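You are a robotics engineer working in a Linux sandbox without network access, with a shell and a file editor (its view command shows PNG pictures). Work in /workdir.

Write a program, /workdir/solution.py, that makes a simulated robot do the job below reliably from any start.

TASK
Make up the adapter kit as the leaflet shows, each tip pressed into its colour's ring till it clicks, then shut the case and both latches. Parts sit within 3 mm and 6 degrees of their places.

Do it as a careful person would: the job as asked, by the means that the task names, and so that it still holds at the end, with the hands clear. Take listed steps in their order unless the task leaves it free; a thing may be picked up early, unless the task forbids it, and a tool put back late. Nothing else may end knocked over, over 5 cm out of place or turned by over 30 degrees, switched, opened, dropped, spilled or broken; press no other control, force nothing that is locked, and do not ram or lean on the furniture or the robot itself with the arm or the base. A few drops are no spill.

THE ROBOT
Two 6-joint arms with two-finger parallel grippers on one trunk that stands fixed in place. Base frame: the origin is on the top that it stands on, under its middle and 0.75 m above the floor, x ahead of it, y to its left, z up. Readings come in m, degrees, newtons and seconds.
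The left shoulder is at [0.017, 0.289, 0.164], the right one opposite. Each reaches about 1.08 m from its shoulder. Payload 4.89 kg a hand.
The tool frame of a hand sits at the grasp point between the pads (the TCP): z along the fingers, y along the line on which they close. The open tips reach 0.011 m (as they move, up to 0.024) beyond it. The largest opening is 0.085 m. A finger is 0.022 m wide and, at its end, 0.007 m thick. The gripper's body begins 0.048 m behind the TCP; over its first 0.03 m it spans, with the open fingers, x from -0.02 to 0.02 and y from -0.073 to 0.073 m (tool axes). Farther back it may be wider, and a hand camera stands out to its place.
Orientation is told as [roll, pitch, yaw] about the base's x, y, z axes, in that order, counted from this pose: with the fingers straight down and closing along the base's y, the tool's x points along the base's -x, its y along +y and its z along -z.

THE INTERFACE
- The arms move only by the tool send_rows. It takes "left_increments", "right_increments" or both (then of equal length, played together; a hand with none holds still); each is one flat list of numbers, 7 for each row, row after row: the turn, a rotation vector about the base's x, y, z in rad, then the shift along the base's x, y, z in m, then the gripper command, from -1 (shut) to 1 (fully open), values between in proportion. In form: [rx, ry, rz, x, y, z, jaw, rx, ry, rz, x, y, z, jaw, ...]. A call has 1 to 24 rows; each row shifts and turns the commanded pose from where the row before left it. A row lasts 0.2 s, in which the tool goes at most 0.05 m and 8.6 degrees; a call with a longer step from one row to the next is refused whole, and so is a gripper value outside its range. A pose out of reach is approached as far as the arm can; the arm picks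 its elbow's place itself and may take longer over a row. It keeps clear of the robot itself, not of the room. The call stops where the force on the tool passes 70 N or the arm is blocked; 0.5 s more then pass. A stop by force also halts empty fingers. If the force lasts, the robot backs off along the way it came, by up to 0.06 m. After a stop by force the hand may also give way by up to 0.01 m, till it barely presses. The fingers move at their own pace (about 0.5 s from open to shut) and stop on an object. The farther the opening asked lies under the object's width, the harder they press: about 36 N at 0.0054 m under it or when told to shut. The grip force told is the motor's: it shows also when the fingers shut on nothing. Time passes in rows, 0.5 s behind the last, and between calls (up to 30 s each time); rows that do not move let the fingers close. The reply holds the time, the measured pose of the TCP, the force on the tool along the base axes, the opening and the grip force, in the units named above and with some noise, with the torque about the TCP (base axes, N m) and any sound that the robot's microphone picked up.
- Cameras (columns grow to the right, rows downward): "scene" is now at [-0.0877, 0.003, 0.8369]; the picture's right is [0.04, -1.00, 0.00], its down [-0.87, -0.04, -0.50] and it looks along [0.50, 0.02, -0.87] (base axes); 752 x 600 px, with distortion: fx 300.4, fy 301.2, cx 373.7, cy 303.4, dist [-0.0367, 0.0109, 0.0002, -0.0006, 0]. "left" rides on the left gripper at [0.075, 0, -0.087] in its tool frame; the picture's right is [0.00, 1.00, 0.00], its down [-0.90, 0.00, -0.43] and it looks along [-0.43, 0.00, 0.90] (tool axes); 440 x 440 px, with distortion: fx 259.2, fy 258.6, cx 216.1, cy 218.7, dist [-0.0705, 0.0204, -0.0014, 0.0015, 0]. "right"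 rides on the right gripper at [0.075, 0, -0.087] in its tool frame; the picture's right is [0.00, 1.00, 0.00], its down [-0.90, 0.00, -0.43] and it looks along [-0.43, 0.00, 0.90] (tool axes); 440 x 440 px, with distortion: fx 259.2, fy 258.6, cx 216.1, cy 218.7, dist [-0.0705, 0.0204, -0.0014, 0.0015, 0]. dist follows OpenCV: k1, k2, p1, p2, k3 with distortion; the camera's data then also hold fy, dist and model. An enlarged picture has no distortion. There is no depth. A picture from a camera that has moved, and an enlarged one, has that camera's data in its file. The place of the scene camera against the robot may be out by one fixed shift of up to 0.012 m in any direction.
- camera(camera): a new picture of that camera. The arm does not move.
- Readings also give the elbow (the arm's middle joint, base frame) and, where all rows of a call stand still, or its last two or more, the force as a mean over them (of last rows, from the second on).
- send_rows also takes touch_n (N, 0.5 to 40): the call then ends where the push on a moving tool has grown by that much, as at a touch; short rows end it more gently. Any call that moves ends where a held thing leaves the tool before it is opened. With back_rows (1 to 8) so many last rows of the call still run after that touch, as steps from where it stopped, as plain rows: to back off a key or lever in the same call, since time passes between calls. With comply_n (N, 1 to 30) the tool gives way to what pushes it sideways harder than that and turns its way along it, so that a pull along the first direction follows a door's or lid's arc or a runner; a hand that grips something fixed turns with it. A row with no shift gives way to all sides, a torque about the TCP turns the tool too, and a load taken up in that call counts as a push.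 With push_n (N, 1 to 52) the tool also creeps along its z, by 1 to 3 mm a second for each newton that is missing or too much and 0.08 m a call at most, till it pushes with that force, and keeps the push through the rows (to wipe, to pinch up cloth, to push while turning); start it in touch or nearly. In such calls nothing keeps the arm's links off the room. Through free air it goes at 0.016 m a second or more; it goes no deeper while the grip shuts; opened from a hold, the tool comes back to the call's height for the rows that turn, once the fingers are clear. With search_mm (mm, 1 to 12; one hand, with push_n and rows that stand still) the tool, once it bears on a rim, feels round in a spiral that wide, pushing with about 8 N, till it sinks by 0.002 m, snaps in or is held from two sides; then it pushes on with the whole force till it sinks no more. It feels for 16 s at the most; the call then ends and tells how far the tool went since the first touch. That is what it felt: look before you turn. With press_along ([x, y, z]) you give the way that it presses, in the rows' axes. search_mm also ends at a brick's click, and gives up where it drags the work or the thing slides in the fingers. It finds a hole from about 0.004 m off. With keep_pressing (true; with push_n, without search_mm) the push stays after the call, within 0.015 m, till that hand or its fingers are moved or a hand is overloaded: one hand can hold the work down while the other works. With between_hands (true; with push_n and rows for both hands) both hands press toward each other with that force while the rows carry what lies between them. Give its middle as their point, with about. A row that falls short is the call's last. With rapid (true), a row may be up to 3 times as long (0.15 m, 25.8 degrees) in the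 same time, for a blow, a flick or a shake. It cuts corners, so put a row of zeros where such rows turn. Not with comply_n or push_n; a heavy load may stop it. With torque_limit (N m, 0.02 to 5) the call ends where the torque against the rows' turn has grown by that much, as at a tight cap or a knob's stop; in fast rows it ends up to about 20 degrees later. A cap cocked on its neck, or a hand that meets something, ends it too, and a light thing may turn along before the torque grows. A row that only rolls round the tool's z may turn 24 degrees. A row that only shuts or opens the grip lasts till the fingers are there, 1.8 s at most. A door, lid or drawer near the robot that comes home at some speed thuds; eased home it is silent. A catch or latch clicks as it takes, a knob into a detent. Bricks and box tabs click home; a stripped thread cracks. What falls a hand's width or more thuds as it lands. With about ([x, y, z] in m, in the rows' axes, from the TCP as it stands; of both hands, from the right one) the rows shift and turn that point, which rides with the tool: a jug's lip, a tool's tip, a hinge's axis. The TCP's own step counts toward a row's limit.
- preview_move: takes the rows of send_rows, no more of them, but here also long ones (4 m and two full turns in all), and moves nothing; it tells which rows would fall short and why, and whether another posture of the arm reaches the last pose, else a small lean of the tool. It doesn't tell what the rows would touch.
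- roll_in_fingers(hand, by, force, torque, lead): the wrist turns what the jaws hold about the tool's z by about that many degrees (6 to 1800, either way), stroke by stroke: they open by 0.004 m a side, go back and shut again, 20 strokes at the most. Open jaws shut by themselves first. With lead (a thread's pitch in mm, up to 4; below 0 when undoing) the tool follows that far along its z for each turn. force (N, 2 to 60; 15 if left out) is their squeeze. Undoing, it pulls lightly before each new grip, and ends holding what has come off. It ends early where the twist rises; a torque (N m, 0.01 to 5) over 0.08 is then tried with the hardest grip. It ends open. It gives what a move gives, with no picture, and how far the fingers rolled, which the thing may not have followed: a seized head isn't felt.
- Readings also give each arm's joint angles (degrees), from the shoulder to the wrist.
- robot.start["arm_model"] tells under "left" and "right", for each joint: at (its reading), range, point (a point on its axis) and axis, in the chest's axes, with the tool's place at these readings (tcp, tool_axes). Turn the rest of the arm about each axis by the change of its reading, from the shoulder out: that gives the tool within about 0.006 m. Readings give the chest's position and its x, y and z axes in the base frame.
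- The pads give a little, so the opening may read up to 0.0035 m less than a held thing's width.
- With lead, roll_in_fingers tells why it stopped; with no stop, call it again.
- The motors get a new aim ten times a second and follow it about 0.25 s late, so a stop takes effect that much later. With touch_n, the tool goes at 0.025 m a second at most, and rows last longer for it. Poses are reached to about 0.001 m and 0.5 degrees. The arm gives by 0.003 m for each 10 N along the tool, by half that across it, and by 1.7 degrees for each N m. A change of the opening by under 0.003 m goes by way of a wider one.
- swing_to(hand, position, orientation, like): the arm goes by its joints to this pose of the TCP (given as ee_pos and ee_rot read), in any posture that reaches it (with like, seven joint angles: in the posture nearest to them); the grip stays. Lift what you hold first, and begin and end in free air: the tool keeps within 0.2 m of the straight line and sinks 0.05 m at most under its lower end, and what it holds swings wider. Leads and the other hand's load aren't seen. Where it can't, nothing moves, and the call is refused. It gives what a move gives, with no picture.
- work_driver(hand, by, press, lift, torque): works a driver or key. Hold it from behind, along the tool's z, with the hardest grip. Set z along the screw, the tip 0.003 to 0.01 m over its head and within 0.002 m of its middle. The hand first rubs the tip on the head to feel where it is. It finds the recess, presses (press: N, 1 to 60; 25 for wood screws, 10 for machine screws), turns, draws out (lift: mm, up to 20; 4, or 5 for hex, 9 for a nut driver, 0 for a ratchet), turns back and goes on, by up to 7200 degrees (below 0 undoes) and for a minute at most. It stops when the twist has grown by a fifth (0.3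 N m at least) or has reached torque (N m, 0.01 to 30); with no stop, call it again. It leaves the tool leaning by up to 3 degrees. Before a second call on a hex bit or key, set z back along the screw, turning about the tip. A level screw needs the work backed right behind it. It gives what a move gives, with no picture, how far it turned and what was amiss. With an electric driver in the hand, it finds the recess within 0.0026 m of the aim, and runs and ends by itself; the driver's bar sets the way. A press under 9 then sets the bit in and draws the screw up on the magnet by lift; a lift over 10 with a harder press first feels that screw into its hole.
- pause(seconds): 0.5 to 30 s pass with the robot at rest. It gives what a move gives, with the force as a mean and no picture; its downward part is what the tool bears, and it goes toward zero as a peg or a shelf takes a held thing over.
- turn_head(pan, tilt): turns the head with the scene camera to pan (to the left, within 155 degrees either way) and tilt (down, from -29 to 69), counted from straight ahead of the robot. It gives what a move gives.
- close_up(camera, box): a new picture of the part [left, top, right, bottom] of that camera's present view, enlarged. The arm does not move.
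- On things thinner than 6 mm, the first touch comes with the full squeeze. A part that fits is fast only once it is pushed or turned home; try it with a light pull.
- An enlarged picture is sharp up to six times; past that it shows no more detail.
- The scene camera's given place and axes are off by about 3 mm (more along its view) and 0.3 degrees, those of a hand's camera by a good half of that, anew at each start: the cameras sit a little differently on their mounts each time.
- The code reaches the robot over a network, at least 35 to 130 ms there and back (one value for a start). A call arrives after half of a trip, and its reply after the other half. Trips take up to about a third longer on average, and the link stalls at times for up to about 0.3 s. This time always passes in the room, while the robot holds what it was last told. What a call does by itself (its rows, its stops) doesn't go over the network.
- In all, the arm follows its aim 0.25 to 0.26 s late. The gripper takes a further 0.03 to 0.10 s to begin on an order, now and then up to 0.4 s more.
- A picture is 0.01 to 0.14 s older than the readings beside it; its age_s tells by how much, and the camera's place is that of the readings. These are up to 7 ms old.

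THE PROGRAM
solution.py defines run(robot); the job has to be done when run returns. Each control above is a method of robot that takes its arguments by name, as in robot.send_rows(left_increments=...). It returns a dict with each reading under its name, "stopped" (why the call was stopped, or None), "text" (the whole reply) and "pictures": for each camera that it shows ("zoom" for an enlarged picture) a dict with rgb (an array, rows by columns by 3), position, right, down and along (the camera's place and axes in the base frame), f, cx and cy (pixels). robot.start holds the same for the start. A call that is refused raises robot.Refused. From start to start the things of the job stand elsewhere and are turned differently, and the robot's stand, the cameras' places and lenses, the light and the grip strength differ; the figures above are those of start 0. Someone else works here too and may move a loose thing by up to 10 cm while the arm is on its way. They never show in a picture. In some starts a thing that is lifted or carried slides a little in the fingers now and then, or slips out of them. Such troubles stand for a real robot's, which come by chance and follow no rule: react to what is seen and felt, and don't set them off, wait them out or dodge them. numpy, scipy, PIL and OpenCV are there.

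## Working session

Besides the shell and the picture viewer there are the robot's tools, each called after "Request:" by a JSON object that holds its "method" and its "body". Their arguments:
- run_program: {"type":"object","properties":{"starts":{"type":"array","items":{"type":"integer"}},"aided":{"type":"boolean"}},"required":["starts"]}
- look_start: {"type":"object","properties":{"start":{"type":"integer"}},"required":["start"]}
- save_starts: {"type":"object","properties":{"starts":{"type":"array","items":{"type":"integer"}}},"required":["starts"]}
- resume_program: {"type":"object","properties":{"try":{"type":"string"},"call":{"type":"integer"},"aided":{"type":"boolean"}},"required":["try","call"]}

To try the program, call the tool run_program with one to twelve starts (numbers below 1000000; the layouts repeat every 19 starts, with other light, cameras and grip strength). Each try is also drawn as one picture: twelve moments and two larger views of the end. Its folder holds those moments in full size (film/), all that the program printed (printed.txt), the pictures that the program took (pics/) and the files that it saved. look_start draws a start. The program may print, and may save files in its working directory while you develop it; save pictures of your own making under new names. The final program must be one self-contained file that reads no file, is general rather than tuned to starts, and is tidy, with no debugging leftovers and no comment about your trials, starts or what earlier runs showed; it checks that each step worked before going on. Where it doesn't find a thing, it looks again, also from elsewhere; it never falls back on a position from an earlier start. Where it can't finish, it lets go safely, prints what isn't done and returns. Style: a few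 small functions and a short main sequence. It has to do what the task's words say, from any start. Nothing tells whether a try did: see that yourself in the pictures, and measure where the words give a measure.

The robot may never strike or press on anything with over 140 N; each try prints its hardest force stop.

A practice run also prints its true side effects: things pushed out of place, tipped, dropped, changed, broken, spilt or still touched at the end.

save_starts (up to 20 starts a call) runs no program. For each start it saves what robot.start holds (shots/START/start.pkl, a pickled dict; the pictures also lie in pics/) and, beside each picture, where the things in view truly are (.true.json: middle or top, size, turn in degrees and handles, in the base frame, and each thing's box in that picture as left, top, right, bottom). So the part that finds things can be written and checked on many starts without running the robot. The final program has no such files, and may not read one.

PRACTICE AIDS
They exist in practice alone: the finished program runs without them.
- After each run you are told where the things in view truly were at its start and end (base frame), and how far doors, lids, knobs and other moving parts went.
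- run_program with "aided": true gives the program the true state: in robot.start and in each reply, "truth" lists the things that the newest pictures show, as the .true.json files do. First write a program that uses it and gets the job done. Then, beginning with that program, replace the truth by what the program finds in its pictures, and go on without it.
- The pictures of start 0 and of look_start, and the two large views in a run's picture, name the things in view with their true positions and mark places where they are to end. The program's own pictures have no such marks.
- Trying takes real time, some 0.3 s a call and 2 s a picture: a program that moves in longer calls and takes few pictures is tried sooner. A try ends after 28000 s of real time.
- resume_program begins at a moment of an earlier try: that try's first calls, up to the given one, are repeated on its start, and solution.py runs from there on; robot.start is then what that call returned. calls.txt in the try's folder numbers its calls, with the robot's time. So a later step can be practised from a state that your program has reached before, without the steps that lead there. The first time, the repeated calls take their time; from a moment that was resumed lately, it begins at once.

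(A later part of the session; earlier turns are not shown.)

```bash
cd /workdir/dev; cat src/50_world.py src/60_plan.py
```

```text
# ---------------------------------------------------------------- what is where

class World:
    """What is known of the table and of the things on it."""

    def __init__(self, robot):
        self.arms, self.camera = [Arm(robot, side, self) for side in SIDES], Camera(robot, "scene")
        self.parts, self.clicked, self.shut, self.stands, self.lid = {}, set(), [], [], 108
        self.case, self.scene, self.clutter, self.end, self.pushed = None, None, None, None, np.zeros(3)
        self.failures, self.daring = [], 0  # tool poses that did not work; how much of the safety margins to give up

    @property
    def packed(self):
        return [name for name, pose in self.parts.items()
                if alike(name, pose, self.case @ seat(name), 2.5, 5) and (name in self.clicked or name not in TIPS)]

    def boxes(self, without=None):
        """Everything on the table but the clutter and what the hands hold; also where unseen parts might be."""
        if self.case is None:
            return [box((100, 750), (-700, 700), (0, 215))]
        lower, lid = case_boxes(self.case, self.lid)
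        parts = [b for name, pose in self.parts.items() if name != without for b in SHAPES[name].boxes(pose)]
        return lower + lid + stand_boxes(*self.stands) + parts

    def missing(self):
        return [name for name in ORDER if name not in self.parts and all(
            not arm.held or arm.held.name != name for arm in self.arms)]

    def from_clutter(self, points):
        """Clutter stands within its outline in the scene picture, and cannot reach out of that."""
        if self.clutter is None:
            return np.ones(len(points))
        foot, sight = self.clutter.at(points * [1, 1, 0]), self.clutter.at(points) * (0.8 - points[:, 2:])
        return np.maximum.reduce([foot, sight, points[:, 2:] - np.array([0.08, 0.3])]).min(1) + self.daring

    def room(self, points, boxes):
        """How far each point is from the table, its ends, its clutter, these boxes and parts not yet found."""
        x, y, z = points.T
        return np.minimum.reduce([distances(points, boxes), self.from_clutter(points),
                                  z - 0.045 * bool(self.missing()), 0.72 - x, 0.72 - abs(y)])

    def look(self, points, earlier=(), arms=None, away=0.1):
        """A hand camera's view of the points, from another side than the earlier views."""
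        (_, joints), arm = min(((arm.viewpoint(points, earlier, away), arm) for arm in arms or self.arms),
                               key=lambda option: option[0][0])
        if joints is None:
            raise Trouble("no place to look from")
        arm.travel(joints)
        return arm.shoot(points)

    def ring_points(self):
        return apply(self.case, prism(rectangle(275, 50), FOAM, FOAM) * MM)

    def look_over(self):
        """Take in the whole table with the scene camera."""
        for arm in self.arms:
            arm.park()
        view = overview(self.camera)
        if self.scene:
            view.pose, view.white = self.scene.pose, self.scene.white
            case, share = find_case(view) if self.lid else find_shut_case(view, self.case)
            if share > 0.3 and np.greater(gap(case, self.case), (3 * MM, 1)).any():
                self.move_case(case)
        else:
            self.case, share = find_case(view)
            if share < 0.3:
                raise Trouble("the case is not to be seen")
            view.white = foam_colour(view, self.case)
        self.scene, self.end = view, blank(view)
        self.map_table()

    def move_case(self, case):
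        for name in self.packed:
            self.parts[name] = case @ inverse(self.case) @ self.parts[name]
        self.case = case

    def measure_case(self):
        """Find the case again, which may have been moved."""
        for _ in range(2):
            views = []
            for _ in range(2):
                views.append(self.look(self.ring_points(), views, away=0.13))
            start, _ = find_case(views[0], heading(self.case) + np.arange(-12, 13, 3))
            case, shares = refine(RING_ROW, start, views, FLAT, covers=self.boxes())
            if min(shares) > 0.4:
                return self.move_case(case)
            self.look_over()
        raise Trouble("the case is not to be seen")

    def map_table(self):
        self.stands = find_stands(self.scene, self.case)
        self.clutter = find_clutter(self.scene, self.boxes())

    def calibrate(self):
        """Measure on the row of rings how the cameras truly sit."""
        rough, points = self.case, apply(self.case, prism(rectangle(280, 90), FOAM, FOAM) * MM)
        for arm in self.arms:
            views = []
            for count in range(1, 8):
                views.append(self.look(points, views, [arm], 0.15))
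                case, error, good = find_mounting(views, self.case) if count > 2 else (None, None, [])
                if len(good) > 2:
                    break
            else:
                raise Trouble("the %s camera does not find the rings" % arm.side)
            arm.camera.error, self.case = error, case
            arm.camera.white = np.mean([foam_colour(view, pose) for view, pose in good], axis=0)
        seen = self.scene.pose = shift(*change(rough, self.case)[:3]) @ self.scene.pose
        v, _ = fit(RING_ROW, [self.scene], lambda u: [seen @ inverse(seen @ twist(u)) @ self.case],
                   (0.008,) * 3 + (0.005,) * 3, (3, 2, 1.3, 1))
        self.scene.pose = seen @ twist(v)
        self.map_table()

    def free(self, view, name, dismissed):
        """For each pixel, how ready one is to believe that it shows this part."""
        size = view.rgb.shape[1::-1]
        ground = view.at_height(np.dstack(np.meshgrid(*[np.linspace(0, n - 1, n // 5) for n in size])), 0)
        apart = self.clutter.sample(self.clutter.project(ground))[..., 0] + 0.045 * (name in ("brick", "lead"))
        free = ramp(apart, 0, 0.005) * ramp(ground[..., 1], 0.56, 0.52) * ramp(ground[..., 1] - self.end, 0, 0.01)
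        free = cv2.resize(free, size)
        lower, lid = case_boxes(self.case, self.lid)
        parts = [apply(pose, piece) for other, pose in self.parts.items() for piece in SHAPES[other].pieces]
        ring = [apply(self.case, RING_ROW.pieces[list(TIPS).index(name)])] if name in TIPS else []
        free[silhouette(view, corners(lower))] *= 0.4
        if paint_of(name) == "white" and kind(name) in ("head", "tip"):
            free[silhouette(view, [apply(self.stands[1], TRAY.points)], 3 * MM)] *= 0.5
        free[silhouette(view, corners(lid + view.covers) + parts + ring + dismissed, 1.5 * MM)] = 0
        return free

    def inspect(self, name, near):
        """Look closely at what may be this part or one like it. Returns the fit, if it is one."""
        names = [head for head in HEADS if head == name or head not in self.packed] if name in HEADS else [name]
        views, typical = [], TYPICAL[kind(name)]
        for count in range(1, 6):
            views.append(self.look(around(name, near), views))
            if count > 1:
                found, lead = recognise(names, views, near, self.boxes(without=name))
                if found.score > (1.04 - 0.08 * count) * typical and lead > 0.1 - 0.02 * count:
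                    return found
                if found.score > 0.45 * typical:
                    near = found.pose
                elif count > 2 or found.score < 0.1 * typical:
                    return None

    def shows(self, view, name, spread, within):
        """Whether the view shows the part within so many mm of where it is believed to be."""
        covers = self.boxes(without=name)
        pose, _ = refine(SHAPES[name], self.parts[name], [view], spread, covers=covers)
        return rate(name, pose, [view], covers) > 0.45 * TYPICAL[kind(name)] and alike(name, pose, self.parts[name], within, 5)

    def relocate(self, name):
        """Measure anew where a part is, or count it as missing."""
        found = self.inspect(name, self.parts[name])
        del self.parts[name]
        if found:
            self.parts[found.name] = found.pose

    def searches(self):
        """Views to search in, each with the least score that is worth a closer look."""
        yield self.scene, 0.35
        grid = np.stack(np.meshgrid(np.arange(0.13, 0.52, 0.02), np.arange(-0.49, 0.5, 0.02), [0.015]), -1).reshape(-1, 3)
        lower, lid = case_boxes(self.case, self.lid)
        grid = grid[(self.from_clutter(grid) > 0) & (distances(grid, lower) > 0.005)]
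        for points, least in ((grid[hidden(self.scene.eye, grid, lid)], 0.42), (grid, 0.25)):
            while len(points):
                near = np.linalg.norm(points - points[0], axis=1) < 0.13
                try:
                    yield self.look(np.vstack([points[near], ball(points[near].mean(0), 0.04)]), away=0.16), least
                except Trouble:
                    pass
                points = points[~near]
            yield self.scene, 0.14

    def survey(self, wanted):
        """Search for the parts whose places are not known, till the wanted ones are found."""
        rejected = collections.defaultdict(list)
        for view, least in self.searches():
            for name in self.missing():
                dismissed = rejected[name if name in TIPS else kind(name)]
                for _ in range(5 if name in HEADS else 2):
                    score, near = spot(view, name, self.free(view, name, dismissed))
                    if score < least:
                        break
                    found = self.inspect(name, near)
                    if not found or found.name in self.parts:
                        dismissed.append(ball(near[:3, 3], np.ptp(SHAPES[name].points[:, 1]) / 2 + 0.006))
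                    if found:
                        self.parts[found.name] = found.pose
                    if name in self.parts:
                        break
            if set(wanted) <= set(self.parts):
                break
        self.clutter = find_clutter(self.scene, self.boxes())

    def find_again(self, names):
        """Search the table for parts that have gone, and then their seats, into which they may have fallen."""
        self.look_over()
        self.survey(names)
        for name in set(names) - set(self.parts):
            self.parts[name] = self.case @ seat(name)
            self.relocate(name)
        if set(names) - set(self.parts):
            raise Trouble("not to be seen: " + ", ".join(name for name in names if name not in self.parts))


# ---------------------------------------------------------------- choosing how to hold a part

Grip = collections.namedtuple("Grip", "cost tool width askew")  # the tool's pose in the part's frame
Way = collections.namedtuple("Way", "cost part opening joints")  # the part's pose, turned to suit the grip
Plan = collections.namedtuple("Plan", "cost arm grip pick put")
Held = collections.namedtuple("Held", "name pose width source")  # the part's pose in the tool's frame
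NO_PLAN = Plan(np.inf, None, None, None, None)
TAKING, LEAVING = (0.007, 0.004, 0.0025), (0.004, 0.002)  # how far each open finger may stand off the part
PITCHES = (0, 10, 20, 30, 45, 60, 75, 90, 105, 125, 145)


def askew(name, grip, pivot, axis, angle):
    """The grip turned about a point so that the pads no longer lie flat on the part, which may then follow them."""
    tool = shift(*pivot) @ twist(np.r_[0, 0, 0, axis * np.radians(angle)]) @ shift(*-pivot) @ grip.tool
    x, y, z = apply(inverse(tool), surface(name)).T
    between = np.flatnonzero((abs(x) < 10.5 * MM) & (z < fingertip(grip.width) - 2.3 * MM))
    contacts = between[np.argsort(y[between])][[0, -1]] if len(between) else [0, 0]
    if np.ptp(apply(inverse(grip.tool), surface(name)[contacts])[:, 1]) > grip.width - 1.2 * MM:  # both on its flanks
        width = np.ptp(y[contacts]).round(3)
        tool = tool @ shift(0, y[contacts].mean(), fingertip(grip.width) - fingertip(width))
        yield Grip(grip.cost + 5 + abs(angle) / 5, tool, width, True)


@functools.lru_cache(None)
def surface(name):
    """Points all over a part's body, or all over a tip."""
    pieces = SHAPES[name].pieces[:2 if name in TIPS else 1]
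    edges = [piece[ConvexHull(piece).simplices[:, ends]] for piece in pieces for ends in ([0, 1], [1, 2])]
    points = np.vstack([np.linspace(*edge, int(np.linalg.norm(edge[1] - edge[0]) / 0.002) + 2) for edge in np.vstack(edges)])
    return np.unique(points.round(3), axis=0)


@functools.lru_cache(None)
def grips(name):
    """The ways to hold a part. The smaller and the more off its middle the pads' contact is, the more it costs."""
    shape, found = SHAPES[name], []
    for side in [np.eye(4), turn("x", 90) if name in TIPS else turn("z", 90)]:
        points = apply(inverse(side), shape.points if name in TIPS else shape.pieces[0]) / MM
        near, far = points[:, 1].min(), points[:, 1].max()
        if far - near > 60:
            continue
        faces = [points[abs(points[:, 1] - y) < 0.25][:, ::2] for y in (near, far)]
        low, high = np.max([f.min(0) for f in faces], axis=0), np.min([f.max(0) for f in faces], axis=0)
        face = np.stack(np.meshgrid(*[np.linspace(a, b, int(b - a) + 2) for a, b in zip(low, high)]), -1).reshape(-1, 2)
        reaches = (np.ptp(points[:, 0]) / 2 - 1.6, -5, 2.5 if name in TIPS else 1, 7, 11, 17)
        depths = FOAM + 1.8 - seat(name)[2, 3] / MM + np.arange(-10.5, 15, 3.5)
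        signs, width, lengthwise = (-1, 1), round(far - near, 1) * MM, side[2, 2] < 0.5
        if name in TIPS:
            depths, signs = ((-4.4,), signs) if lengthwise else (depths, (1,))
        for pitch, sign, reach, depth in itertools.product(PITCHES, signs, reaches, depths):
            along, across = np.array([[sign * np.sin(np.radians(pitch)), -np.cos(np.radians(pitch))],
                                      [sign * np.cos(np.radians(pitch)), np.sin(np.radians(pitch))]])
            end = np.array([(low[0] + high[0]) / 2 + sign * (reach - 11 * abs(across[0])), depth + 11 * across[1]])
            bites = np.min([11 - abs((face - end) @ across), (end - face) @ along, 37 - (end - face) @ along], axis=0)
            if bites.max() > 2.4:
                touched = face[bites > 0]
                spread, (lever, level) = np.sqrt(touched.var(0).sum()), touched.mean(0)
                cost = (4 / bites.max()) ** 2 + (4 / spread) ** 2 + (lever / (spread + 3)) ** 2
                tool = side @ shift(end[0] * MM, (near + far) / 2 * MM, end[1] * MM) @ turn("y", -sign * pitch)
                grip = Grip(cost, tool @ shift(z=fingertip(width)) @ DOWN, width, False)
                pivot = apply(side, np.array([lever, (near + far) / 2, level]) * MM)
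                if name not in TIPS:
                    turns = [(grip.tool[:3, 0], angle) for angle in (10, 20) if pitch <= 45]
                elif lengthwise:
                    turns = [(grip.tool[:3, 2], angle) for angle in (12, 25, 40) if pitch <= 30]
                else:
                    turns = [(np.eye(3)[0], angle) for angle in (12, 25, 40) if pitch > 30 and reach < 5]
                found += [grip] + [g for axis, angle in turns for s in (-1, 1) for g in askew(name, grip, pivot, axis, s * angle)]
    return [grip._replace(tool=grip.tool @ turn("z", flip)) for grip in found if grip.cost < 25 for flip in (0, 180)]


@functools.lru_cache(None)
def gripper_skin(opening):
    fingers = finger_boxes(opening)
    return np.vstack([skin(fingers[:2] + fingers[3:5], 4 * MM), skin(fingers[2::3], 7 * MM), skin(palm_boxes(opening), 0.013)])


@functools.lru_cache(None)
def pad_ends(opening):
    return np.array([[x, s * (opening / 2 + y), fingertip(opening), 1] for x in (-0.011, 0.011) for y in (0, 0.0075) for s in (-1, 1)])


def tightness(world, tool, opening, boxes):
    """A cost that grows as the gripper comes near to things; infinite if it would touch one."""
    points = apply(tool, gripper_skin(opening))
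    gaps = np.r_[separations(points, boxes + [BOTTOM]).min(1), world.from_clutter(points).min() - 2 * MM]
    return np.sum((2.2 * MM / gaps) ** 2) if gaps.min() > 0.8 * MM else np.inf


BOTTOM = box((-999, 999), (-999, 999), (-99, 0))


class Access:
    """The ways in which the hands can have their grips on a part at some pose."""

    def __init__(self, world, name, pose, margins):
        self.world, self.name, self.margins, self.boxes = world, name, margins, world.boxes(without=name)
        self.near = [b for b, d in zip(self.boxes, separations(pose[None, :3, 3], self.boxes)) if d < 0.19]
        if name in TIPS:
            pose = shift(*pose[:3, 3]) @ turn("z", np.degrees(np.arctan2(pose[1, 2], pose[0, 2]))) @ turn(
                "y", angle_between(pose[:3, 2], [0, 0, 1])) if pose[2, 2] < 0.9999 else pose
        self.poses = np.array([pose @ T for T in spins(name)])
        self.tools = self.poses[None] @ np.array([grip.tool for grip in grips(name)])[:, None]
        tilts, cants = np.degrees([np.arccos(-self.tools[..., 2, 2].clip(-1, 1)), np.arcsin(abs(self.tools[..., 2, 1]).clip(0, 1))])
        possible = (tilts < 73) & (cants < 63) & [[margins is TAKING or not grip.askew] for grip in grips(name)]
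        ends = np.array([pad_ends(grip.width) for grip in grips(name)])[np.nonzero(possible)[0]]
        ends = ends @ self.tools[possible][:, :3].transpose(0, 2, 1)
        possible[possible] = distances(ends.reshape(-1, 3), self.near + [BOTTOM]).reshape(-1, 8).min(1) > 0.8 * MM
        self.leaning = np.where(possible, (tilts / 55) ** 2 + (cants / 40) ** 2, np.inf)
        for tool in world.failures:
            if gap(tool, pose)[0] < 0.05:
                self.leaning += 4 * (abs((self.tools * tool).sum(2))[..., 1:3].min(-1) > 0.97)
        self.way, self.fingers = functools.lru_cache(None)(self.way), functools.lru_cache(None)(self.fingers)

    def fingers(self, k, spin):
        """The cost of the room for the gripper, and the best opening."""
        tool, width, own = self.tools[k, spin], grips(self.name)[k].width, SHAPES[self.name].boxes(self.poses[spin])
        if tightness(self.world, tool, width, self.near) == np.inf:
            return np.inf, None
        cost, opening = min((tightness(self.world, tool, width + 2 * margin, self.near + own[:1]), width + 2 * margin)
                            for margin in self.margins)
        clear = cost < np.inf and all(tightness(self.world, above(tool, height), opening, self.near) < np.inf
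                                      for height in (0.012, 0.03, HOVER))
        return (cost if clear else np.inf), opening

    def way(self, k, arm):
        """The cheapest way for this arm to have grip number k on the part."""
        options, other, choice = [], arm.other(parked=True), Way(np.inf, None, None, None)
        for spin in np.flatnonzero(self.leaning[k] < np.inf):
            tool = self.tools[k, spin]
            low, high = arm_joints(arm.side, tool), arm_joints(arm.side, above(tool))
            if low is not None and high is not None:
                options.append((self.leaning[k, spin] + effort(high, PARKED) / 250, spin, low, high))
        for cost, spin, low, high in sorted(options, key=lambda option: option[0]):
            if cost + 0.8 < choice.cost:
                slack = min(arm.slack(joints, other, self.boxes) for joints in (low, high))
                room, opening = self.fingers(k, spin) if slack > 0 else (np.inf, None)
                if cost + room + ramp(slack, 0.02, 0) < choice.cost:
                    choice = Way(cost + room + ramp(slack, 0.02, 0), self.poses[spin], opening, high)
        return choice


def transfer(source, goal, limit=30):
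    """The cheapest plan to take the part from one access to the other."""
    options, choice = grips(source.name), NO_PLAN._replace(cost=limit)
    bounds = np.array([grip.cost for grip in options]) + source.leaning.min(1) + goal.leaning.min(1)
    for k, arm in itertools.product(np.argsort(bounds), source.world.arms):
        if bounds[k] + 3 > choice.cost:
            break
        pick = source.way(k, arm)
        if options[k].cost + pick.cost + 1 < choice.cost:
            cost = options[k].cost + pick.cost + goal.way(k, arm).cost
            if cost < choice.cost:
                choice = Plan(cost, arm, options[k], pick, goal.way(k, arm))
    return choice if choice.arm else NO_PLAN


def stages(world, name, pose):
    """Poses on the board in which a part can be set down to be taken anew, the roomiest place first."""
    board, others = world.stands[0], [b for other, at in world.parts.items() if other != name for b in SHAPES[other].boxes(at)]
    places = apply(board, np.array([[x, y, 16] for x in (-60, -20, 20, 60) for y in (-50, 15, 55)]) * MM)
    room = np.minimum(distances(places, others + sum(case_boxes(world.case, world.lid), [])), world.from_clutter(places))
    rating = np.minimum(room, 0.08) - 0.1 * np.linalg.norm(places - [0.3, -0.1, 0], axis=1)
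    attitude = turn("y", 90) if name in TIPS and pose[2, 2] < 0.9 else np.eye(4)
    rise = -apply(attitude, SHAPES[name].points)[:, 2].min()
    return [[shift(*place) @ shift(z=rise) @ turn("z", yaw) @ attitude for yaw in range(0, 360, 45)]
            for place in places[np.argsort(-rating)[:3]]]


def choose(world, name, aside=False):
    """The plan for a part's next move, and whether that leads to its seat."""
    source = Access(world, name, world.parts[name], TAKING)
    goal = Access(world, name, world.case @ seat(name), LEAVING)
    direct, staged = NO_PLAN if aside else transfer(source, goal, 40), NO_PLAN
    for poses in stages(world, name, world.parts[name]):
        for pose in poses:
            if min(direct.cost, staged.cost) > 13:
                stage = Access(world, name, pose, TAKING)
                plan = transfer(source, stage, min(staged.cost - 3, 45))
                total = plan.cost + transfer(stage, goal, 15).cost if plan.arm else np.inf
                staged = plan._replace(cost=total) if total < staged.cost else staged
        if min(direct.cost, staged.cost) < 30:
            break
    return (direct, True) if direct.cost < staged.cost + 3 else (staged, False)


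def next_move(world, names):
    """Choose a move toward packing one of these parts: its own, a daring one, or that of a part in its way."""
    boxes = [b for name in names for b in SHAPES[name].boxes(world.parts[name])]
    neighbours = [name for name, pose in world.parts.items()
                  if name not in names + world.packed and distances(pose[None, :3, 3], boxes)[0] < 0.045]
    options = [(penalty + 4 * rank, name, daring) for rank, name in enumerate(names)
               for penalty, daring in ((0, 0), (12, 0.012), (20, 0.022))] + [(26, name, 0) for name in neighbours]
    choice = np.inf, None, 0, NO_PLAN, False
    for penalty, name, world.daring in sorted(options):
        if penalty + 8 < choice[0]:
            plan, seats = choose(world, name, aside=name in neighbours)
            choice = min(choice, (penalty + plan.cost, name, world.daring, plan, seats), key=lambda option: option[0])
    _, name, world.daring, plan, seats = choice
    return name, plan, seats
```

```bash
cd /workdir/dev; cat src/70_steps.py; cat tails/full.py tails/extra.py tails/dbg.py; cat replay.py getworld.py mock.py
```

```text
# ---------------------------------------------------------------- packing

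SLIDING = (0.0007, 0.0007, 0.003, 0.035, 0.035, 0.015)  # how a part may be off in the fingers, or in its seat


def take(world, name, plan):
    """Pick a part up."""
    arm, part, width = plan.arm, plan.pick.part, plan.grip.width
    tool, arm.jaw = part @ plan.grip.tool, plan.pick.opening
    arm.travel(plan.pick.joints)
    if not world.shows(arm.shoot(around(name, part)), name, FLAT, 1.5):
        world.relocate(name)
        if name not in world.parts or not alike(name, world.parts[name], part, 1.5, 4):
            raise Trouble("the %s has moved" % name)
        arm.travel(plan.pick.joints)
    if arm.lower(tool, 3) < 2.5 * MM:
        arm.grip(0)
        if (0.3 if plan.grip.askew else 0.88) * width - 2 * MM < arm.opening < width + 2 * MM:
            miss = change(np.eye(4), inverse(tool) @ arm.pose) * [1, 0, 1, 0, 1, 0]  # the pads set the rest right
            arm.held = Held(name, inverse(plan.grip.tool @ twist(miss)), arm.opening, plan.pick)
            del world.parts[name]
            world.clicked.discard(name)
            return arm.rise()
    world.failures.append(tool)
    arm.grip(plan.pick.opening)
    arm.rise()
    world.relocate(name)
    raise Trouble("the fingers did not get hold of the %s" % name)


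def carry(arm, name, joints):
    """Take the held part to a posture."""
    if arm.holds():
        arm.travel(joints)
    if not arm.holds():
        raise Trouble("the %s has slipped out of the fingers" % name)


def let_go(world, arm, opening):
    world.parts[arm.held.name], arm.held = arm.pose @ arm.held.pose, None
    arm.grip(opening)
    arm.rise()


def set_down(world, arm, name, way):
    """Set the held part down outside the case."""
    carry(arm, name, way.joints)
    arm.lower(way.part @ inverse(arm.held.pose), 2.5, slow=10, beyond=3)
    let_go(world, arm, way.opening)
    world.relocate(name)


def put_back(world):
    """Return whatever a hand still holds to where it was taken."""
    for arm in world.arms:
        if arm.holds():
            set_down(world, arm, arm.held.name, arm.held.source)


def in_hand(arm, name, view):
    """See how the held part sits in the fingers, where it may have slid."""
    if arm.opening < 0.85 * arm.held.width:
        raise Trouble("the %s has shifted in the fingers" % name)
    held = arm.pose @ arm.held.pose
    poses = [held] + [refine(SHAPES[name], shift(z=slide * MM) @ held, [view], SLIDING, (2, 1.3, 0.8, 0.6))[0]
                      for slide in range(-9, 7, 3)]
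    score, seen = max(((rate(name, pose, [view], []) / (1 + 60 * gap(pose, held)[0]), pose) for pose in poses),
                      key=lambda option: option[0])
    if score > 0.28 * TYPICAL[kind(name)] and not alike(name, seen, held, 2, 2.5):
        arm.held = arm.held._replace(pose=inverse(arm.pose) @ seen)


def line_up(world, arm, name, way):
    """Bring the held part over its seat, and see that the case is still where it was."""
    place = inverse(world.case) @ way.part
    carry(arm, name, way.joints)
    held = arm.pose @ arm.held.pose
    view = arm.shoot(np.vstack([world.ring_points(), around(name, held)]))
    case, (share,) = refine(RING_ROW, world.case, [view], FLAT, covers=world.boxes() + SHAPES[name].boxes(held))
    if share < 0.4 or gap(case @ place, way.part)[0] > 1.2 * MM:
        world.measure_case()
        if gap(world.case @ place, way.part)[0] > 8 * MM:
            raise Trouble("the case has moved")
        carry(arm, name, way.joints)
        view = arm.shoot(around(name, arm.pose @ arm.held.pose))
    in_hand(arm, name, view)


def press_in(arm, name, goal):
    """Lower the held part into its pocket, or press it into its ring. True if it went home."""
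    def home():
        return arm.holds() and ("snap" in arm.heard if name in TIPS else arm.pose[2, 3] < goal[2, 3] + 4 * MM)

    arm.lower(goal, 10 if name in TIPS else 6, slow=14, beyond=3)
    if arm.holds() and not home():
        arm.play([arm.aim], push_n=10, search_mm=3, press_along=[0, 0, -1])
        arm.aim = arm.pose
    return home()


def seat_part(world, arm, name, way):
    """Put the held part in its place in the case."""
    place = inverse(world.case) @ way.part
    for _ in range(2):
        line_up(world, arm, name, way._replace(part=world.case @ place))
        goal = world.case @ place @ inverse(arm.held.pose)
        if press_in(arm, name, goal):
            let_go(world, arm, way.opening)
            world.parts[name] = world.case @ place
            world.clicked.add(name)
            return check(world, name, arm.shoot(around(name, world.parts[name])))
        arm.rise()
    world.failures.append(goal)
    raise Trouble("the %s does not go in" % name)


def check(world, name, view):
    """Look closer at a part, unless the view shows it in its place."""
    if not world.shows(view, name, SLIDING, 2.5):
        world.measure_case()
        world.relocate(name)


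def move_part(world, names):
    """Make the next move toward packing one of these parts."""
    name, plan, seats = next_move(world, names)
    if plan.arm:
        take(world, name, plan)
        (seat_part if seats else set_down)(world, plan.arm, name, plan.put)
    elif not make_room(world, lambda: min(choose(world, name)[0].cost for name in names)):
        raise Trouble("there is no way to get at: " + ", ".join(names))
    world.daring = 0


def pack(world, names):
    """Pack the parts of one step of the leaflet. Gives up once the same trouble has come up four times."""
    troubles = collections.Counter()
    for _ in range(10 + 4 * len(names)):
        todo = [name for name in names if name not in world.packed]
        if not todo or 4 in troubles.values():
            break
        try:
            put_back(world)
            if all(name in world.parts for name in todo):
                move_part(world, todo)
            else:
                world.find_again(todo)
        except Trouble as trouble:
            print(trouble)
            troubles[str(trouble)] += 1
    if not set(names) <= set(world.packed):
        raise Trouble("a step of the leaflet cannot be finished")


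# ---------------------------------------------------------------- working the case

Stroke = collections.namedtuple("Stroke", "cost arm poses joints")


def plan_stroke(world, paths, facing=90):
    """The best way to lead shut fingertips along one of these paths, given in mm in the frame of the case."""
    choice, boxes = Stroke(np.inf, None, None, None), world.boxes()
    for arm, (rank, path), flip in itertools.product(world.arms, enumerate(paths), (0, 180)):
        poses = [world.case @ shift(*np.multiply(point, MM)) @ shift(z=fingertip(0)) @ turn("z", facing + flip) @ DOWN
                 for point in path]
        joints = [arm_joints(arm.side, T) for T in [above(poses[0])] + poses]
        hand = np.vstack([apply(above(poses[0], height), gripper_skin(0)) for height in (0, 0.02, 0.04)])
        if all(q is not None for q in joints) and np.ptp(joints, axis=0)[5] < 120 and distances(hand, boxes).min() > MM:
            slack = min(arm.slack(q, arm.other(parked=True), boxes) for q in joints)
            cost = (effort(joints[0], arm.joints) / 20 + rank + 1000 * max(0.03 - slack, 0)
                    + 100 * max(0.01 - world.from_clutter(hand).min(), 0))
            choice = min(choice, Stroke(cost, arm, poses, joints[0]), key=lambda stroke: stroke.cost)
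    return choice


def begin(stroke):
    """Bring the shut fingers to the start of a stroke."""
    if not stroke.arm:
        raise Trouble("the case is out of reach")
    stroke.arm.jaw = 0
    stroke.arm.travel(stroke.joints)
    if stroke.arm.lower(stroke.poses[0], 3) > 3 * MM:
        stroke.arm.rise()
        raise Trouble("something is in the fingers' way")
    return stroke.arm, stroke.poses


def make_room(world, cost):
    """Push the case a little way off, if that makes the given cost a finite one. True if it was pushed."""
    case, options = world.case, []
    loose = [b for name, pose in world.parts.items() if name not in world.packed for b in SHAPES[name].boxes(pose)]
    for angle, start in ((0, (-164, 75)), (180, (164, 75)), (90, (0, -52)), (270, (0, 191))):
        way = turn("z", angle)[:3, 0]
        stroke = plan_stroke(world, [[np.r_[start, 7] + k * way for k in range(0, 39, 2)]], angle)
        world.move_case(case @ shift(*0.03 * way))
        shell = skin(sum(case_boxes(world.case, world.lid), []), 0.01)
        clear = distances(shell, loose + stand_boxes(*world.stands)).min() > 0 < world.from_clutter(shell * [1, 1, 0.1]).min()
        if stroke.arm and clear and np.linalg.norm(world.pushed + way) < 1.5:
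            options.append((cost(), angle, way, stroke))
        world.move_case(case)
    if not options or min(options)[0] == np.inf:
        return False
    _, _, way, stroke = min(options)
    arm, poses = begin(stroke)
    world.pushed += way
    arm.play(poses + poses[-2:-6:-1], touch_n=15)
    arm.rise()
    world.move_case(case @ shift(*0.03 * way))
    world.look_over()
    return True


def shut_lid(world):
    """Tip the lid forward from behind, and ease it down. True if it lies shut."""
    path = []
    for angle in (108, *range(100, 9, -6)):
        c, s = np.cos(np.radians(angle)), np.sin(np.radians(angle))
        out, up = (180, 75) if angle > 100 else (180, 55) if angle > 45 else (170, 44 + 11 * s)
        path.append((166.5 - out * c + up * s, 22 + out * s + up * c))
    arm, poses = begin(plan_stroke(world, [[(x, y, z) for y, z in path + [(0, LID_TOP)]] for x in (0, -50, 50, -100, 100)]))
    if arm.play(poses[1:-1]) and abs(arm.lower(poses[-1], 8, beyond=3)) < 2 * MM:
        world.lid = 0
    arm.rise()
    return world.lid == 0


def shut_latch(world, x):
    """Swing a latch up with the fingertips, and push it home. True if it clicks."""
    angles = np.radians(np.arange(80, 19, -5))
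    arc = np.c_[np.full(13, x), -48.5 - 30.5 * np.sin(angles), 3.2 + 24.4 * (np.cos(angles) - 0.17)]
    path = np.vstack([arc[0] - [0, 4.5, 0], arc, arc[-1] + np.outer(range(1, 9), [0, 1.5, 0])])
    paths = [path + [aside, 0, 0] for aside in (0, -10, 10)]
    if not plan_stroke(world, paths).arm:
        make_room(world, lambda: plan_stroke(world, paths).cost)
    arm, poses = begin(plan_stroke(world, paths))
    for part in [poses[1:-8]] + [[pose] for pose in poses[-8:]]:
        arm.play(part)
        clicked = "click" in arm.heard
        if clicked:
            break
    arm.line(shift(*-0.008 * world.case[:3, 1]) @ arm.aim)
    arm.rise()
    return clicked


def insist(world, what, step, *details):
    """Try a step up to three times, with a new look at the case after each failure."""
    for _ in range(3):
        try:
            if step(world, *details):
                return world.shut.append(what)
        except Trouble as trouble:
            print(trouble)
        world.look_over()
    raise Trouble("the %s does not shut" % what)


def withdraw(world):
    """Leave the hands empty and clear of the table."""
    for step in [lambda: put_back(world)] + [arm.park for arm in world.arms]:
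        try:
            step()
        except Trouble as trouble:
            print(trouble)


def run(robot):
    world = World(robot)
    try:
        world.look_over()
        world.calibrate()
        world.survey(ORDER)
        for names in LEAFLET:
            pack(world, names)
        insist(world, "lid", shut_lid)
        for latch, x in LATCHES.items():
            insist(world, latch, shut_latch, x)
    except Trouble as trouble:
        print(trouble)
        print("Not done:", ", ".join(job for job in (*ORDER, "lid", *LATCHES) if job not in world.packed + world.shut))
    withdraw(world)

TRACE=['recognise','World.inspect','World.look_over','World.measure_case','World.survey','World.find_again','Arm.lower','choose','next_move','make_room','take','set_down','press_in','seat_part','carry','in_hand','shut_lid','shut_latch','pack','find_shut_case']
import sys as _sys
def _truth(name,pose):
    t=R.truth.get(name)
    if not t or len(R.calls)-t['call']>1: return ''
    if name=='case': return f"truth-belief {np.round((np.array(t['centre'])-apply(pose,[0,0.062,0]))[:2]*1000,1).tolist()} yaw {t.get('yaw')}/{heading(pose):.1f}"
    pts=SHAPES[name].points; c=apply(pose,(pts.min(0)+pts.max(0))/2)
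    return f"truth-belief {np.round((np.array(t['centre'])-c)*1000,1).tolist()} tilt {t.get('tilt')}/{angle_between(pose[:3,2],[0,0,1]):.0f} yaw {t.get('yaw')}/{heading(pose):.0f}"
_refine,_rate=refine,rate
def refine(shape,pose,*a,**k):
    r=_refine(shape,pose,*a,**k); who=_sys._getframe(1).f_code.co_name
    if who in ('shows','line_up','measure_case'):
        v=change(pose,r[0]); name=next((n for n in SHAPES if SHAPES[n] is shape),'case')
        say('    fit',who,name,np.round(v[:3]*1000,1).tolist(),np.round(np.degrees(v[3:]),1).tolist(),np.round(r[1],2).tolist(),_truth(name,pose))
    return r
def rate(name,pose,*a):
    r=_rate(name,pose,*a)
    if _sys._getframe(1).f_code.co_name in ('shows','line_up'): say('    rate',name,round(r,2))
    return r
_play=Arm.play
def play(s,poses,**k):
    r=_play(s,poses,**k)
    if k or not r: say('    play',s.side[0],len(poses),k,r,'miss',np.round(change(poses[-1],s.pose)[:3]*1000,1).tolist(),'F',s.force.tolist(),'open',s.opening)
    return r
Arm.play=play
_inspect=World.inspect
def inspect(s,name,near):
    r=_inspect(s,name,near)
    if r: say('    found',r.name,round(r.score,2),_truth(r.name,r.pose))
    return r
World.inspect=inspect
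_in_hand=in_hand
def in_hand(arm,name,view):
    before=arm.pose@arm.held.pose; _in_hand(arm,name,view); after=arm.pose@arm.held.pose
    say('    hand',name,np.round(change(before,after)[:3]*1000,1).tolist(),_truth(name,after))

_insist=insist
def insist(world,what,*a):
    if what=='lid':
        say('EXTRA seated')
        for name in ORDER:
            try: world.inspect(name,world.parts[name])
            except Trouble as e: say('EXTRA',name,e)
        say('EXTRA end')
    _insist(world,what,*a)
    if what!='first latch':
        case=world.case; world.look_over(); say('EXTRA shut',show(case),_truth('case',case)); world.move_case(case)


# ---- development harness
import pickle, time, traceback, sys
NAME={'white power brick':'brick','tied white lead':'lead','black car plug':'car plug','round pin mains head':'EU','three pin mains head':'UK','flat pin mains head':'US','slant pin mains head':'AU','kit case':'case',**{c+' barrel tip':c for c in TIPS}}
class Rec:
    def __init__(s,r): s.r=r; s.calls=[]; s.start=r.start; s.Refused=r.Refused; s.truth={}; s.t=0; s.note(r.start)
    def note(s,reply):
        s.t=reply.get('time',s.t)
        for t in reply.get('truth') or []: s.truth[NAME.get(t['name'],t['name'])]=dict(t,call=len(s.calls))
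    def __getattr__(s,n):
        def f(**k):
            reply=getattr(s.r,n)(**k); s.note(reply)
            c=dict(reply); c['pictures']={a:dict(p,rgb=cv2.imencode('.png',p['rgb'])[1]) for a,p in (reply.get('pictures') or {}).items()}
            s.calls.append((n,k,c))
            if reply.get('stopped') or 'heard' in reply['text']: say('   ',n,{a:b for a,b in k.items() if 'incr' not in a},'stopped:',str(reply.get('stopped')).split(';')[0][:90],[l for l in reply['text'].splitlines() if 'heard' in l])
            return reply
        return f
LINES=[]; R=None; W=[]
def say(*a):
    LINES.append(f"{len(R.calls):4d} {R.t:4.0f} "+' '.join(str(x) for x in a))
    if type(R.r).__name__=='Fake': print(LINES[-1])
    else: open('log.txt','a').write(LINES[-1]+'\n')
def P(T): return f"[{' '.join('%.1f'%(1000*x) for x in T[:3,3])} y{heading(T):.0f} t{angle_between(T[:3,2],[0,0,1]):.0f}]"
def show(x):
    if isinstance(x,np.ndarray): return P(x) if x.shape==(4,4) else np.round(x,3).tolist() if x.size<8 else '..'
    if isinstance(x,float): return round(x,3)
    if isinstance(x,Plan): return x.arm and f'Plan({x.arm.side} {x.grip.cost:.1f}+{x.pick.cost:.1f}+{x.put.cost:.1f} p{angle_between(x.grip.tool[:3,2],[0,0,-1]):.0f} w{x.grip.width*1000:.0f} o{x.pick.opening*1000:.0f})'
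    if isinstance(x,Way): return '_'
    if isinstance(x,(list,tuple)): return "("+",".join(str(show(y)) for y in x)+")" if len(x)<5 else '..'
    if isinstance(x,Arm): return x.side
    return x if isinstance(x,(str,int,bool,type(None))) else '_'
def traced(f,label):
    def g(*a,**k):
        t=time.process_time()
        try: r=f(*a,**k)
        except Trouble as e: say(label,show(a),'TROUBLE',e); raise
        t=time.process_time()-t
        say(label,show(a),'->',show(r),f'{t:.0f}s' if t>3 else ''); return r
    return g
for n in TRACE:
    if '.' in n: c,m=n.split('.'); setattr(globals()[c],m,traced(getattr(globals()[c],m),m))
    else: globals()[n]=traced(globals()[n],n)
_init=World.__init__
def init(s,*a): W.append(s); _init(s,*a)
World.__init__=init
_run=run
def run(robot):
    global R
    R=Rec(robot); t0=time.time(); c0=time.process_time()
    try: _run(R)
    finally:
        print('real',round(time.time()-t0),'cpu',round(time.process_time()-c0),'calls',len(R.calls),'troubles',sum('TROUBLE' in l for l in LINES))
        if type(robot).__name__!='Fake':
            open('log.txt','w').write('\n'.join(LINES)+'\n'); pickle.dump((dict(R.start),R.calls),open('tape.pkl','wb'))
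"python3 replay.py RUN [own]: replays a recorded run offline with the present solution.py (or the run's own)"
import sys,pickle,glob,cv2,numpy as np
class Diverged(BaseException): pass
class Fake:
    offline=1
    class Refused(Exception): pass
    def __init__(s,run,tol=2e-3,until=None): s.start,s.calls=pickle.load(open(glob.glob(f'/workdir/runs/{run}/**/tape.pkl',recursive=True)[0],'rb')); s.k=0; s.tol=tol; s.until=until
    def __getattr__(s,n):
        def f(**k):
            if s.k>=len(s.calls) or s.k==s.until: raise Diverged('end of tape')
            m,a,r=s.calls[s.k]; s.k+=1
            if m!=n or set(a)!=set(k) or any('incr' in x and np.abs(np.reshape(a[x],(-1,7))[:,:6].sum(0)-np.reshape(k[x],(-1,7))[:,:6].sum(0)).max()>s.tol for x in a): raise Diverged(f'call {s.k}: {m} vs {n}')
            r=dict(r); r['pictures']={c:dict(p,rgb=cv2.imdecode(p['rgb'],1)) for c,p in r['pictures'].items()}; return r
        return f
def load(run,own=True):
    g={'__name__':'sol'}; p=f'/workdir/runs/{run}/solution.py' if own else '/workdir/solution.py'; exec(compile(open(p).read(),p,'exec'),g); return g
def go(g,run,quiet=False,**k):
    if quiet: g['say']=lambda *a:None
    try: g['run'](Fake(run,**k))
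    except Diverged as e: print('stop:',e)
    return g['W'][-1]
if __name__=='__main__': go(load(sys.argv[1],len(sys.argv)>2),sys.argv[1])
"getworld.py RUN UNTIL NAME: save the world of a run at a call as runs/off/NAME/world.pkl"
import sys,pickle,os,replay
run,until,name=sys.argv[1],int(sys.argv[2]),sys.argv[3]
g=replay.load(run); w=replay.go(g,run,quiet=True,until=until); c=w.clutter
os.makedirs(f'/workdir/runs/off/{name}',exist_ok=True)
pickle.dump(dict(case=w.case,parts=w.parts,stands=w.stands,clutter=(c.rgb,c.pose,c.f,c.centre)),open(f'/workdir/runs/off/{name}/world.pkl','wb'))
from common import *
import kit
from kit import *
class Mock:
    def __init__(s,start):
        s.start=load_start(start); s.T={}; s.jaw={}; s.rows=0
        for a in SIDES:
            T=shift(*s.start[a+'_ee_pos']); T[:3,:3]=Rot.from_euler('xyz',s.start[a+'_ee_rot'],degrees=True).as_matrix(); s.T[a]=T@DOWN; s.jaw[a]=0.085
    def camera(s,camera): return s.start
    def send_rows(s,**k):
        r=dict(stopped=None,text='')
        for a in SIDES:
            for row in np.reshape(k.get(a+'_increments',[]),(-1,7)):
                assert np.linalg.norm(row[:3])<np.radians(8.6) and np.linalg.norm(row[3:6])<0.05,row
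                s.T[a]=changed(s.T[a],np.r_[row[3:6],row[:3]]); s.jaw[a]=(row[6]+1)*0.0425; s.rows+=1
            r[a+'_ee_pos']=s.T[a][:3,3]; r[a+'_ee_rot']=Rot.from_matrix((s.T[a]@DOWN)[:3,:3]).as_euler('xyz',degrees=True); r[a+'_opening']=s.jaw[a]; r[a+'_wrist_force']=[0,0,0]
        return r
def world(run,start=None):
    start=int(run.split('start')[1]) if start is None else start
    D=pickle.load(open(glob.glob(f'/workdir/runs/{run}/**/world.pkl',recursive=True)[0],'rb')); R=Mock(start%19); w=World(R); w.robot=R
    for a in w.arms: a.park(); a.shoot=lambda pts,a=a: View(np.zeros((4,4,3)),a.pose@a.lens,1,(0,0))
    w.case,w.parts,w.stands,w.clutter=D["case"],D['parts'],D['stands'],View(*D['clutter'])
    return w
```

```bash
cd /workdir/runs; ls | tail -14; for r in 028_start5 028_start12 028_start16; do echo == $r; ls $r; tail -5 $r/log.txt 2>/dev/null || find $r -name log.txt | xargs tail -5; tail -5 $r/printed.txt; done; free -m; df -h /workdir | tail -1
```

```text
027_start9
028_start11
028_start12
028_start13
028_start14
028_start15
028_start16
028_start17
028_start18
028_start2
028_start5
028_start7
028_start9
off
== 028_start5
calls.txt
film
film.png
log.txt
pics
printed.txt
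solution.py
  80  167     found black 0.65 truth-belief [0.2, 0.5, 0.5] tilt 0/0 yaw 153.0/160
  80  167 inspect (_,black,[355.6 -122.8 19.0 y150 t0]) -> (0.648,black,[352.8 -122.5 21.5 y160 t0],..) 
  84  175 recognise ((green),(_,_),[448.0 -471.7 19.0 y120 t0],..) -> ((0.724,green,[445.7 -470.6 21.5 y116 t0],..),0.201) 
  84  175     found green 0.72 truth-belief [0.3, 0.6, 0.5] tilt 0/0 yaw -42.0/116
  84  175 inspect (_,green,[448.0 -471.7 19.0 y120 t0]) -> (0.724,green,[445.7 -470.6 21.5 y116 t0],..) 
== 028_start12
calls.txt
film
film.png
log.txt
pics
printed.txt
solution.py
 142  292 lower (left,[300.7 178.8 44.0 y-91 t180],6) -> -0.0 
 142  292 press_in (left,UK,[300.7 178.8 44.0 y-91 t180]) -> _ 
 145  294     fit shows UK [0.5, -0.6, -1.3] [0.5, -0.1, -0.1] [0.76] truth-belief [0.3, 0.3, -0.2] tilt 0/0 yaw -91.0/-91
 145  294     rate UK 0.74
 145  294 seat_part (_,left,UK,_) -> None 
== 028_start16
calls.txt
film
film.png
log.txt
pics
printed.txt
solution.py
  65  150     found pink 0.6 truth-belief [0.0, 0.0, 0.1] tilt 90/90 yaw -4.0/-3
  65  150 inspect (_,pink,[216.2 -61.3 19.0 y90 t0]) -> (0.599,pink,[220.3 -63.0 5.9 y-3 t90],..) 
  69  159 recognise ((red),(_,_),[156.8 -188.2 19.0 y150 t0],..) -> ((0.587,red,[155.9 -187.7 21.5 y150 t0],..),0.156) 
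  69  159     found red 0.59 truth-belief [0.1, -0.3, 0.5] tilt 0/0 yaw 17.0/150
  69  159 inspect (_,red,[156.8 -188.2 19.0 y150 t0]) -> (0.587,red,[155.9 -187.7 21.5 y150 t0],..) 
               total        used        free      shared  buff/cache   available
Mem:            3984         307        3744          13         112        3677
Swap:              0           0           0
/dev/vda        252G  4.2G   77G   6% /
```

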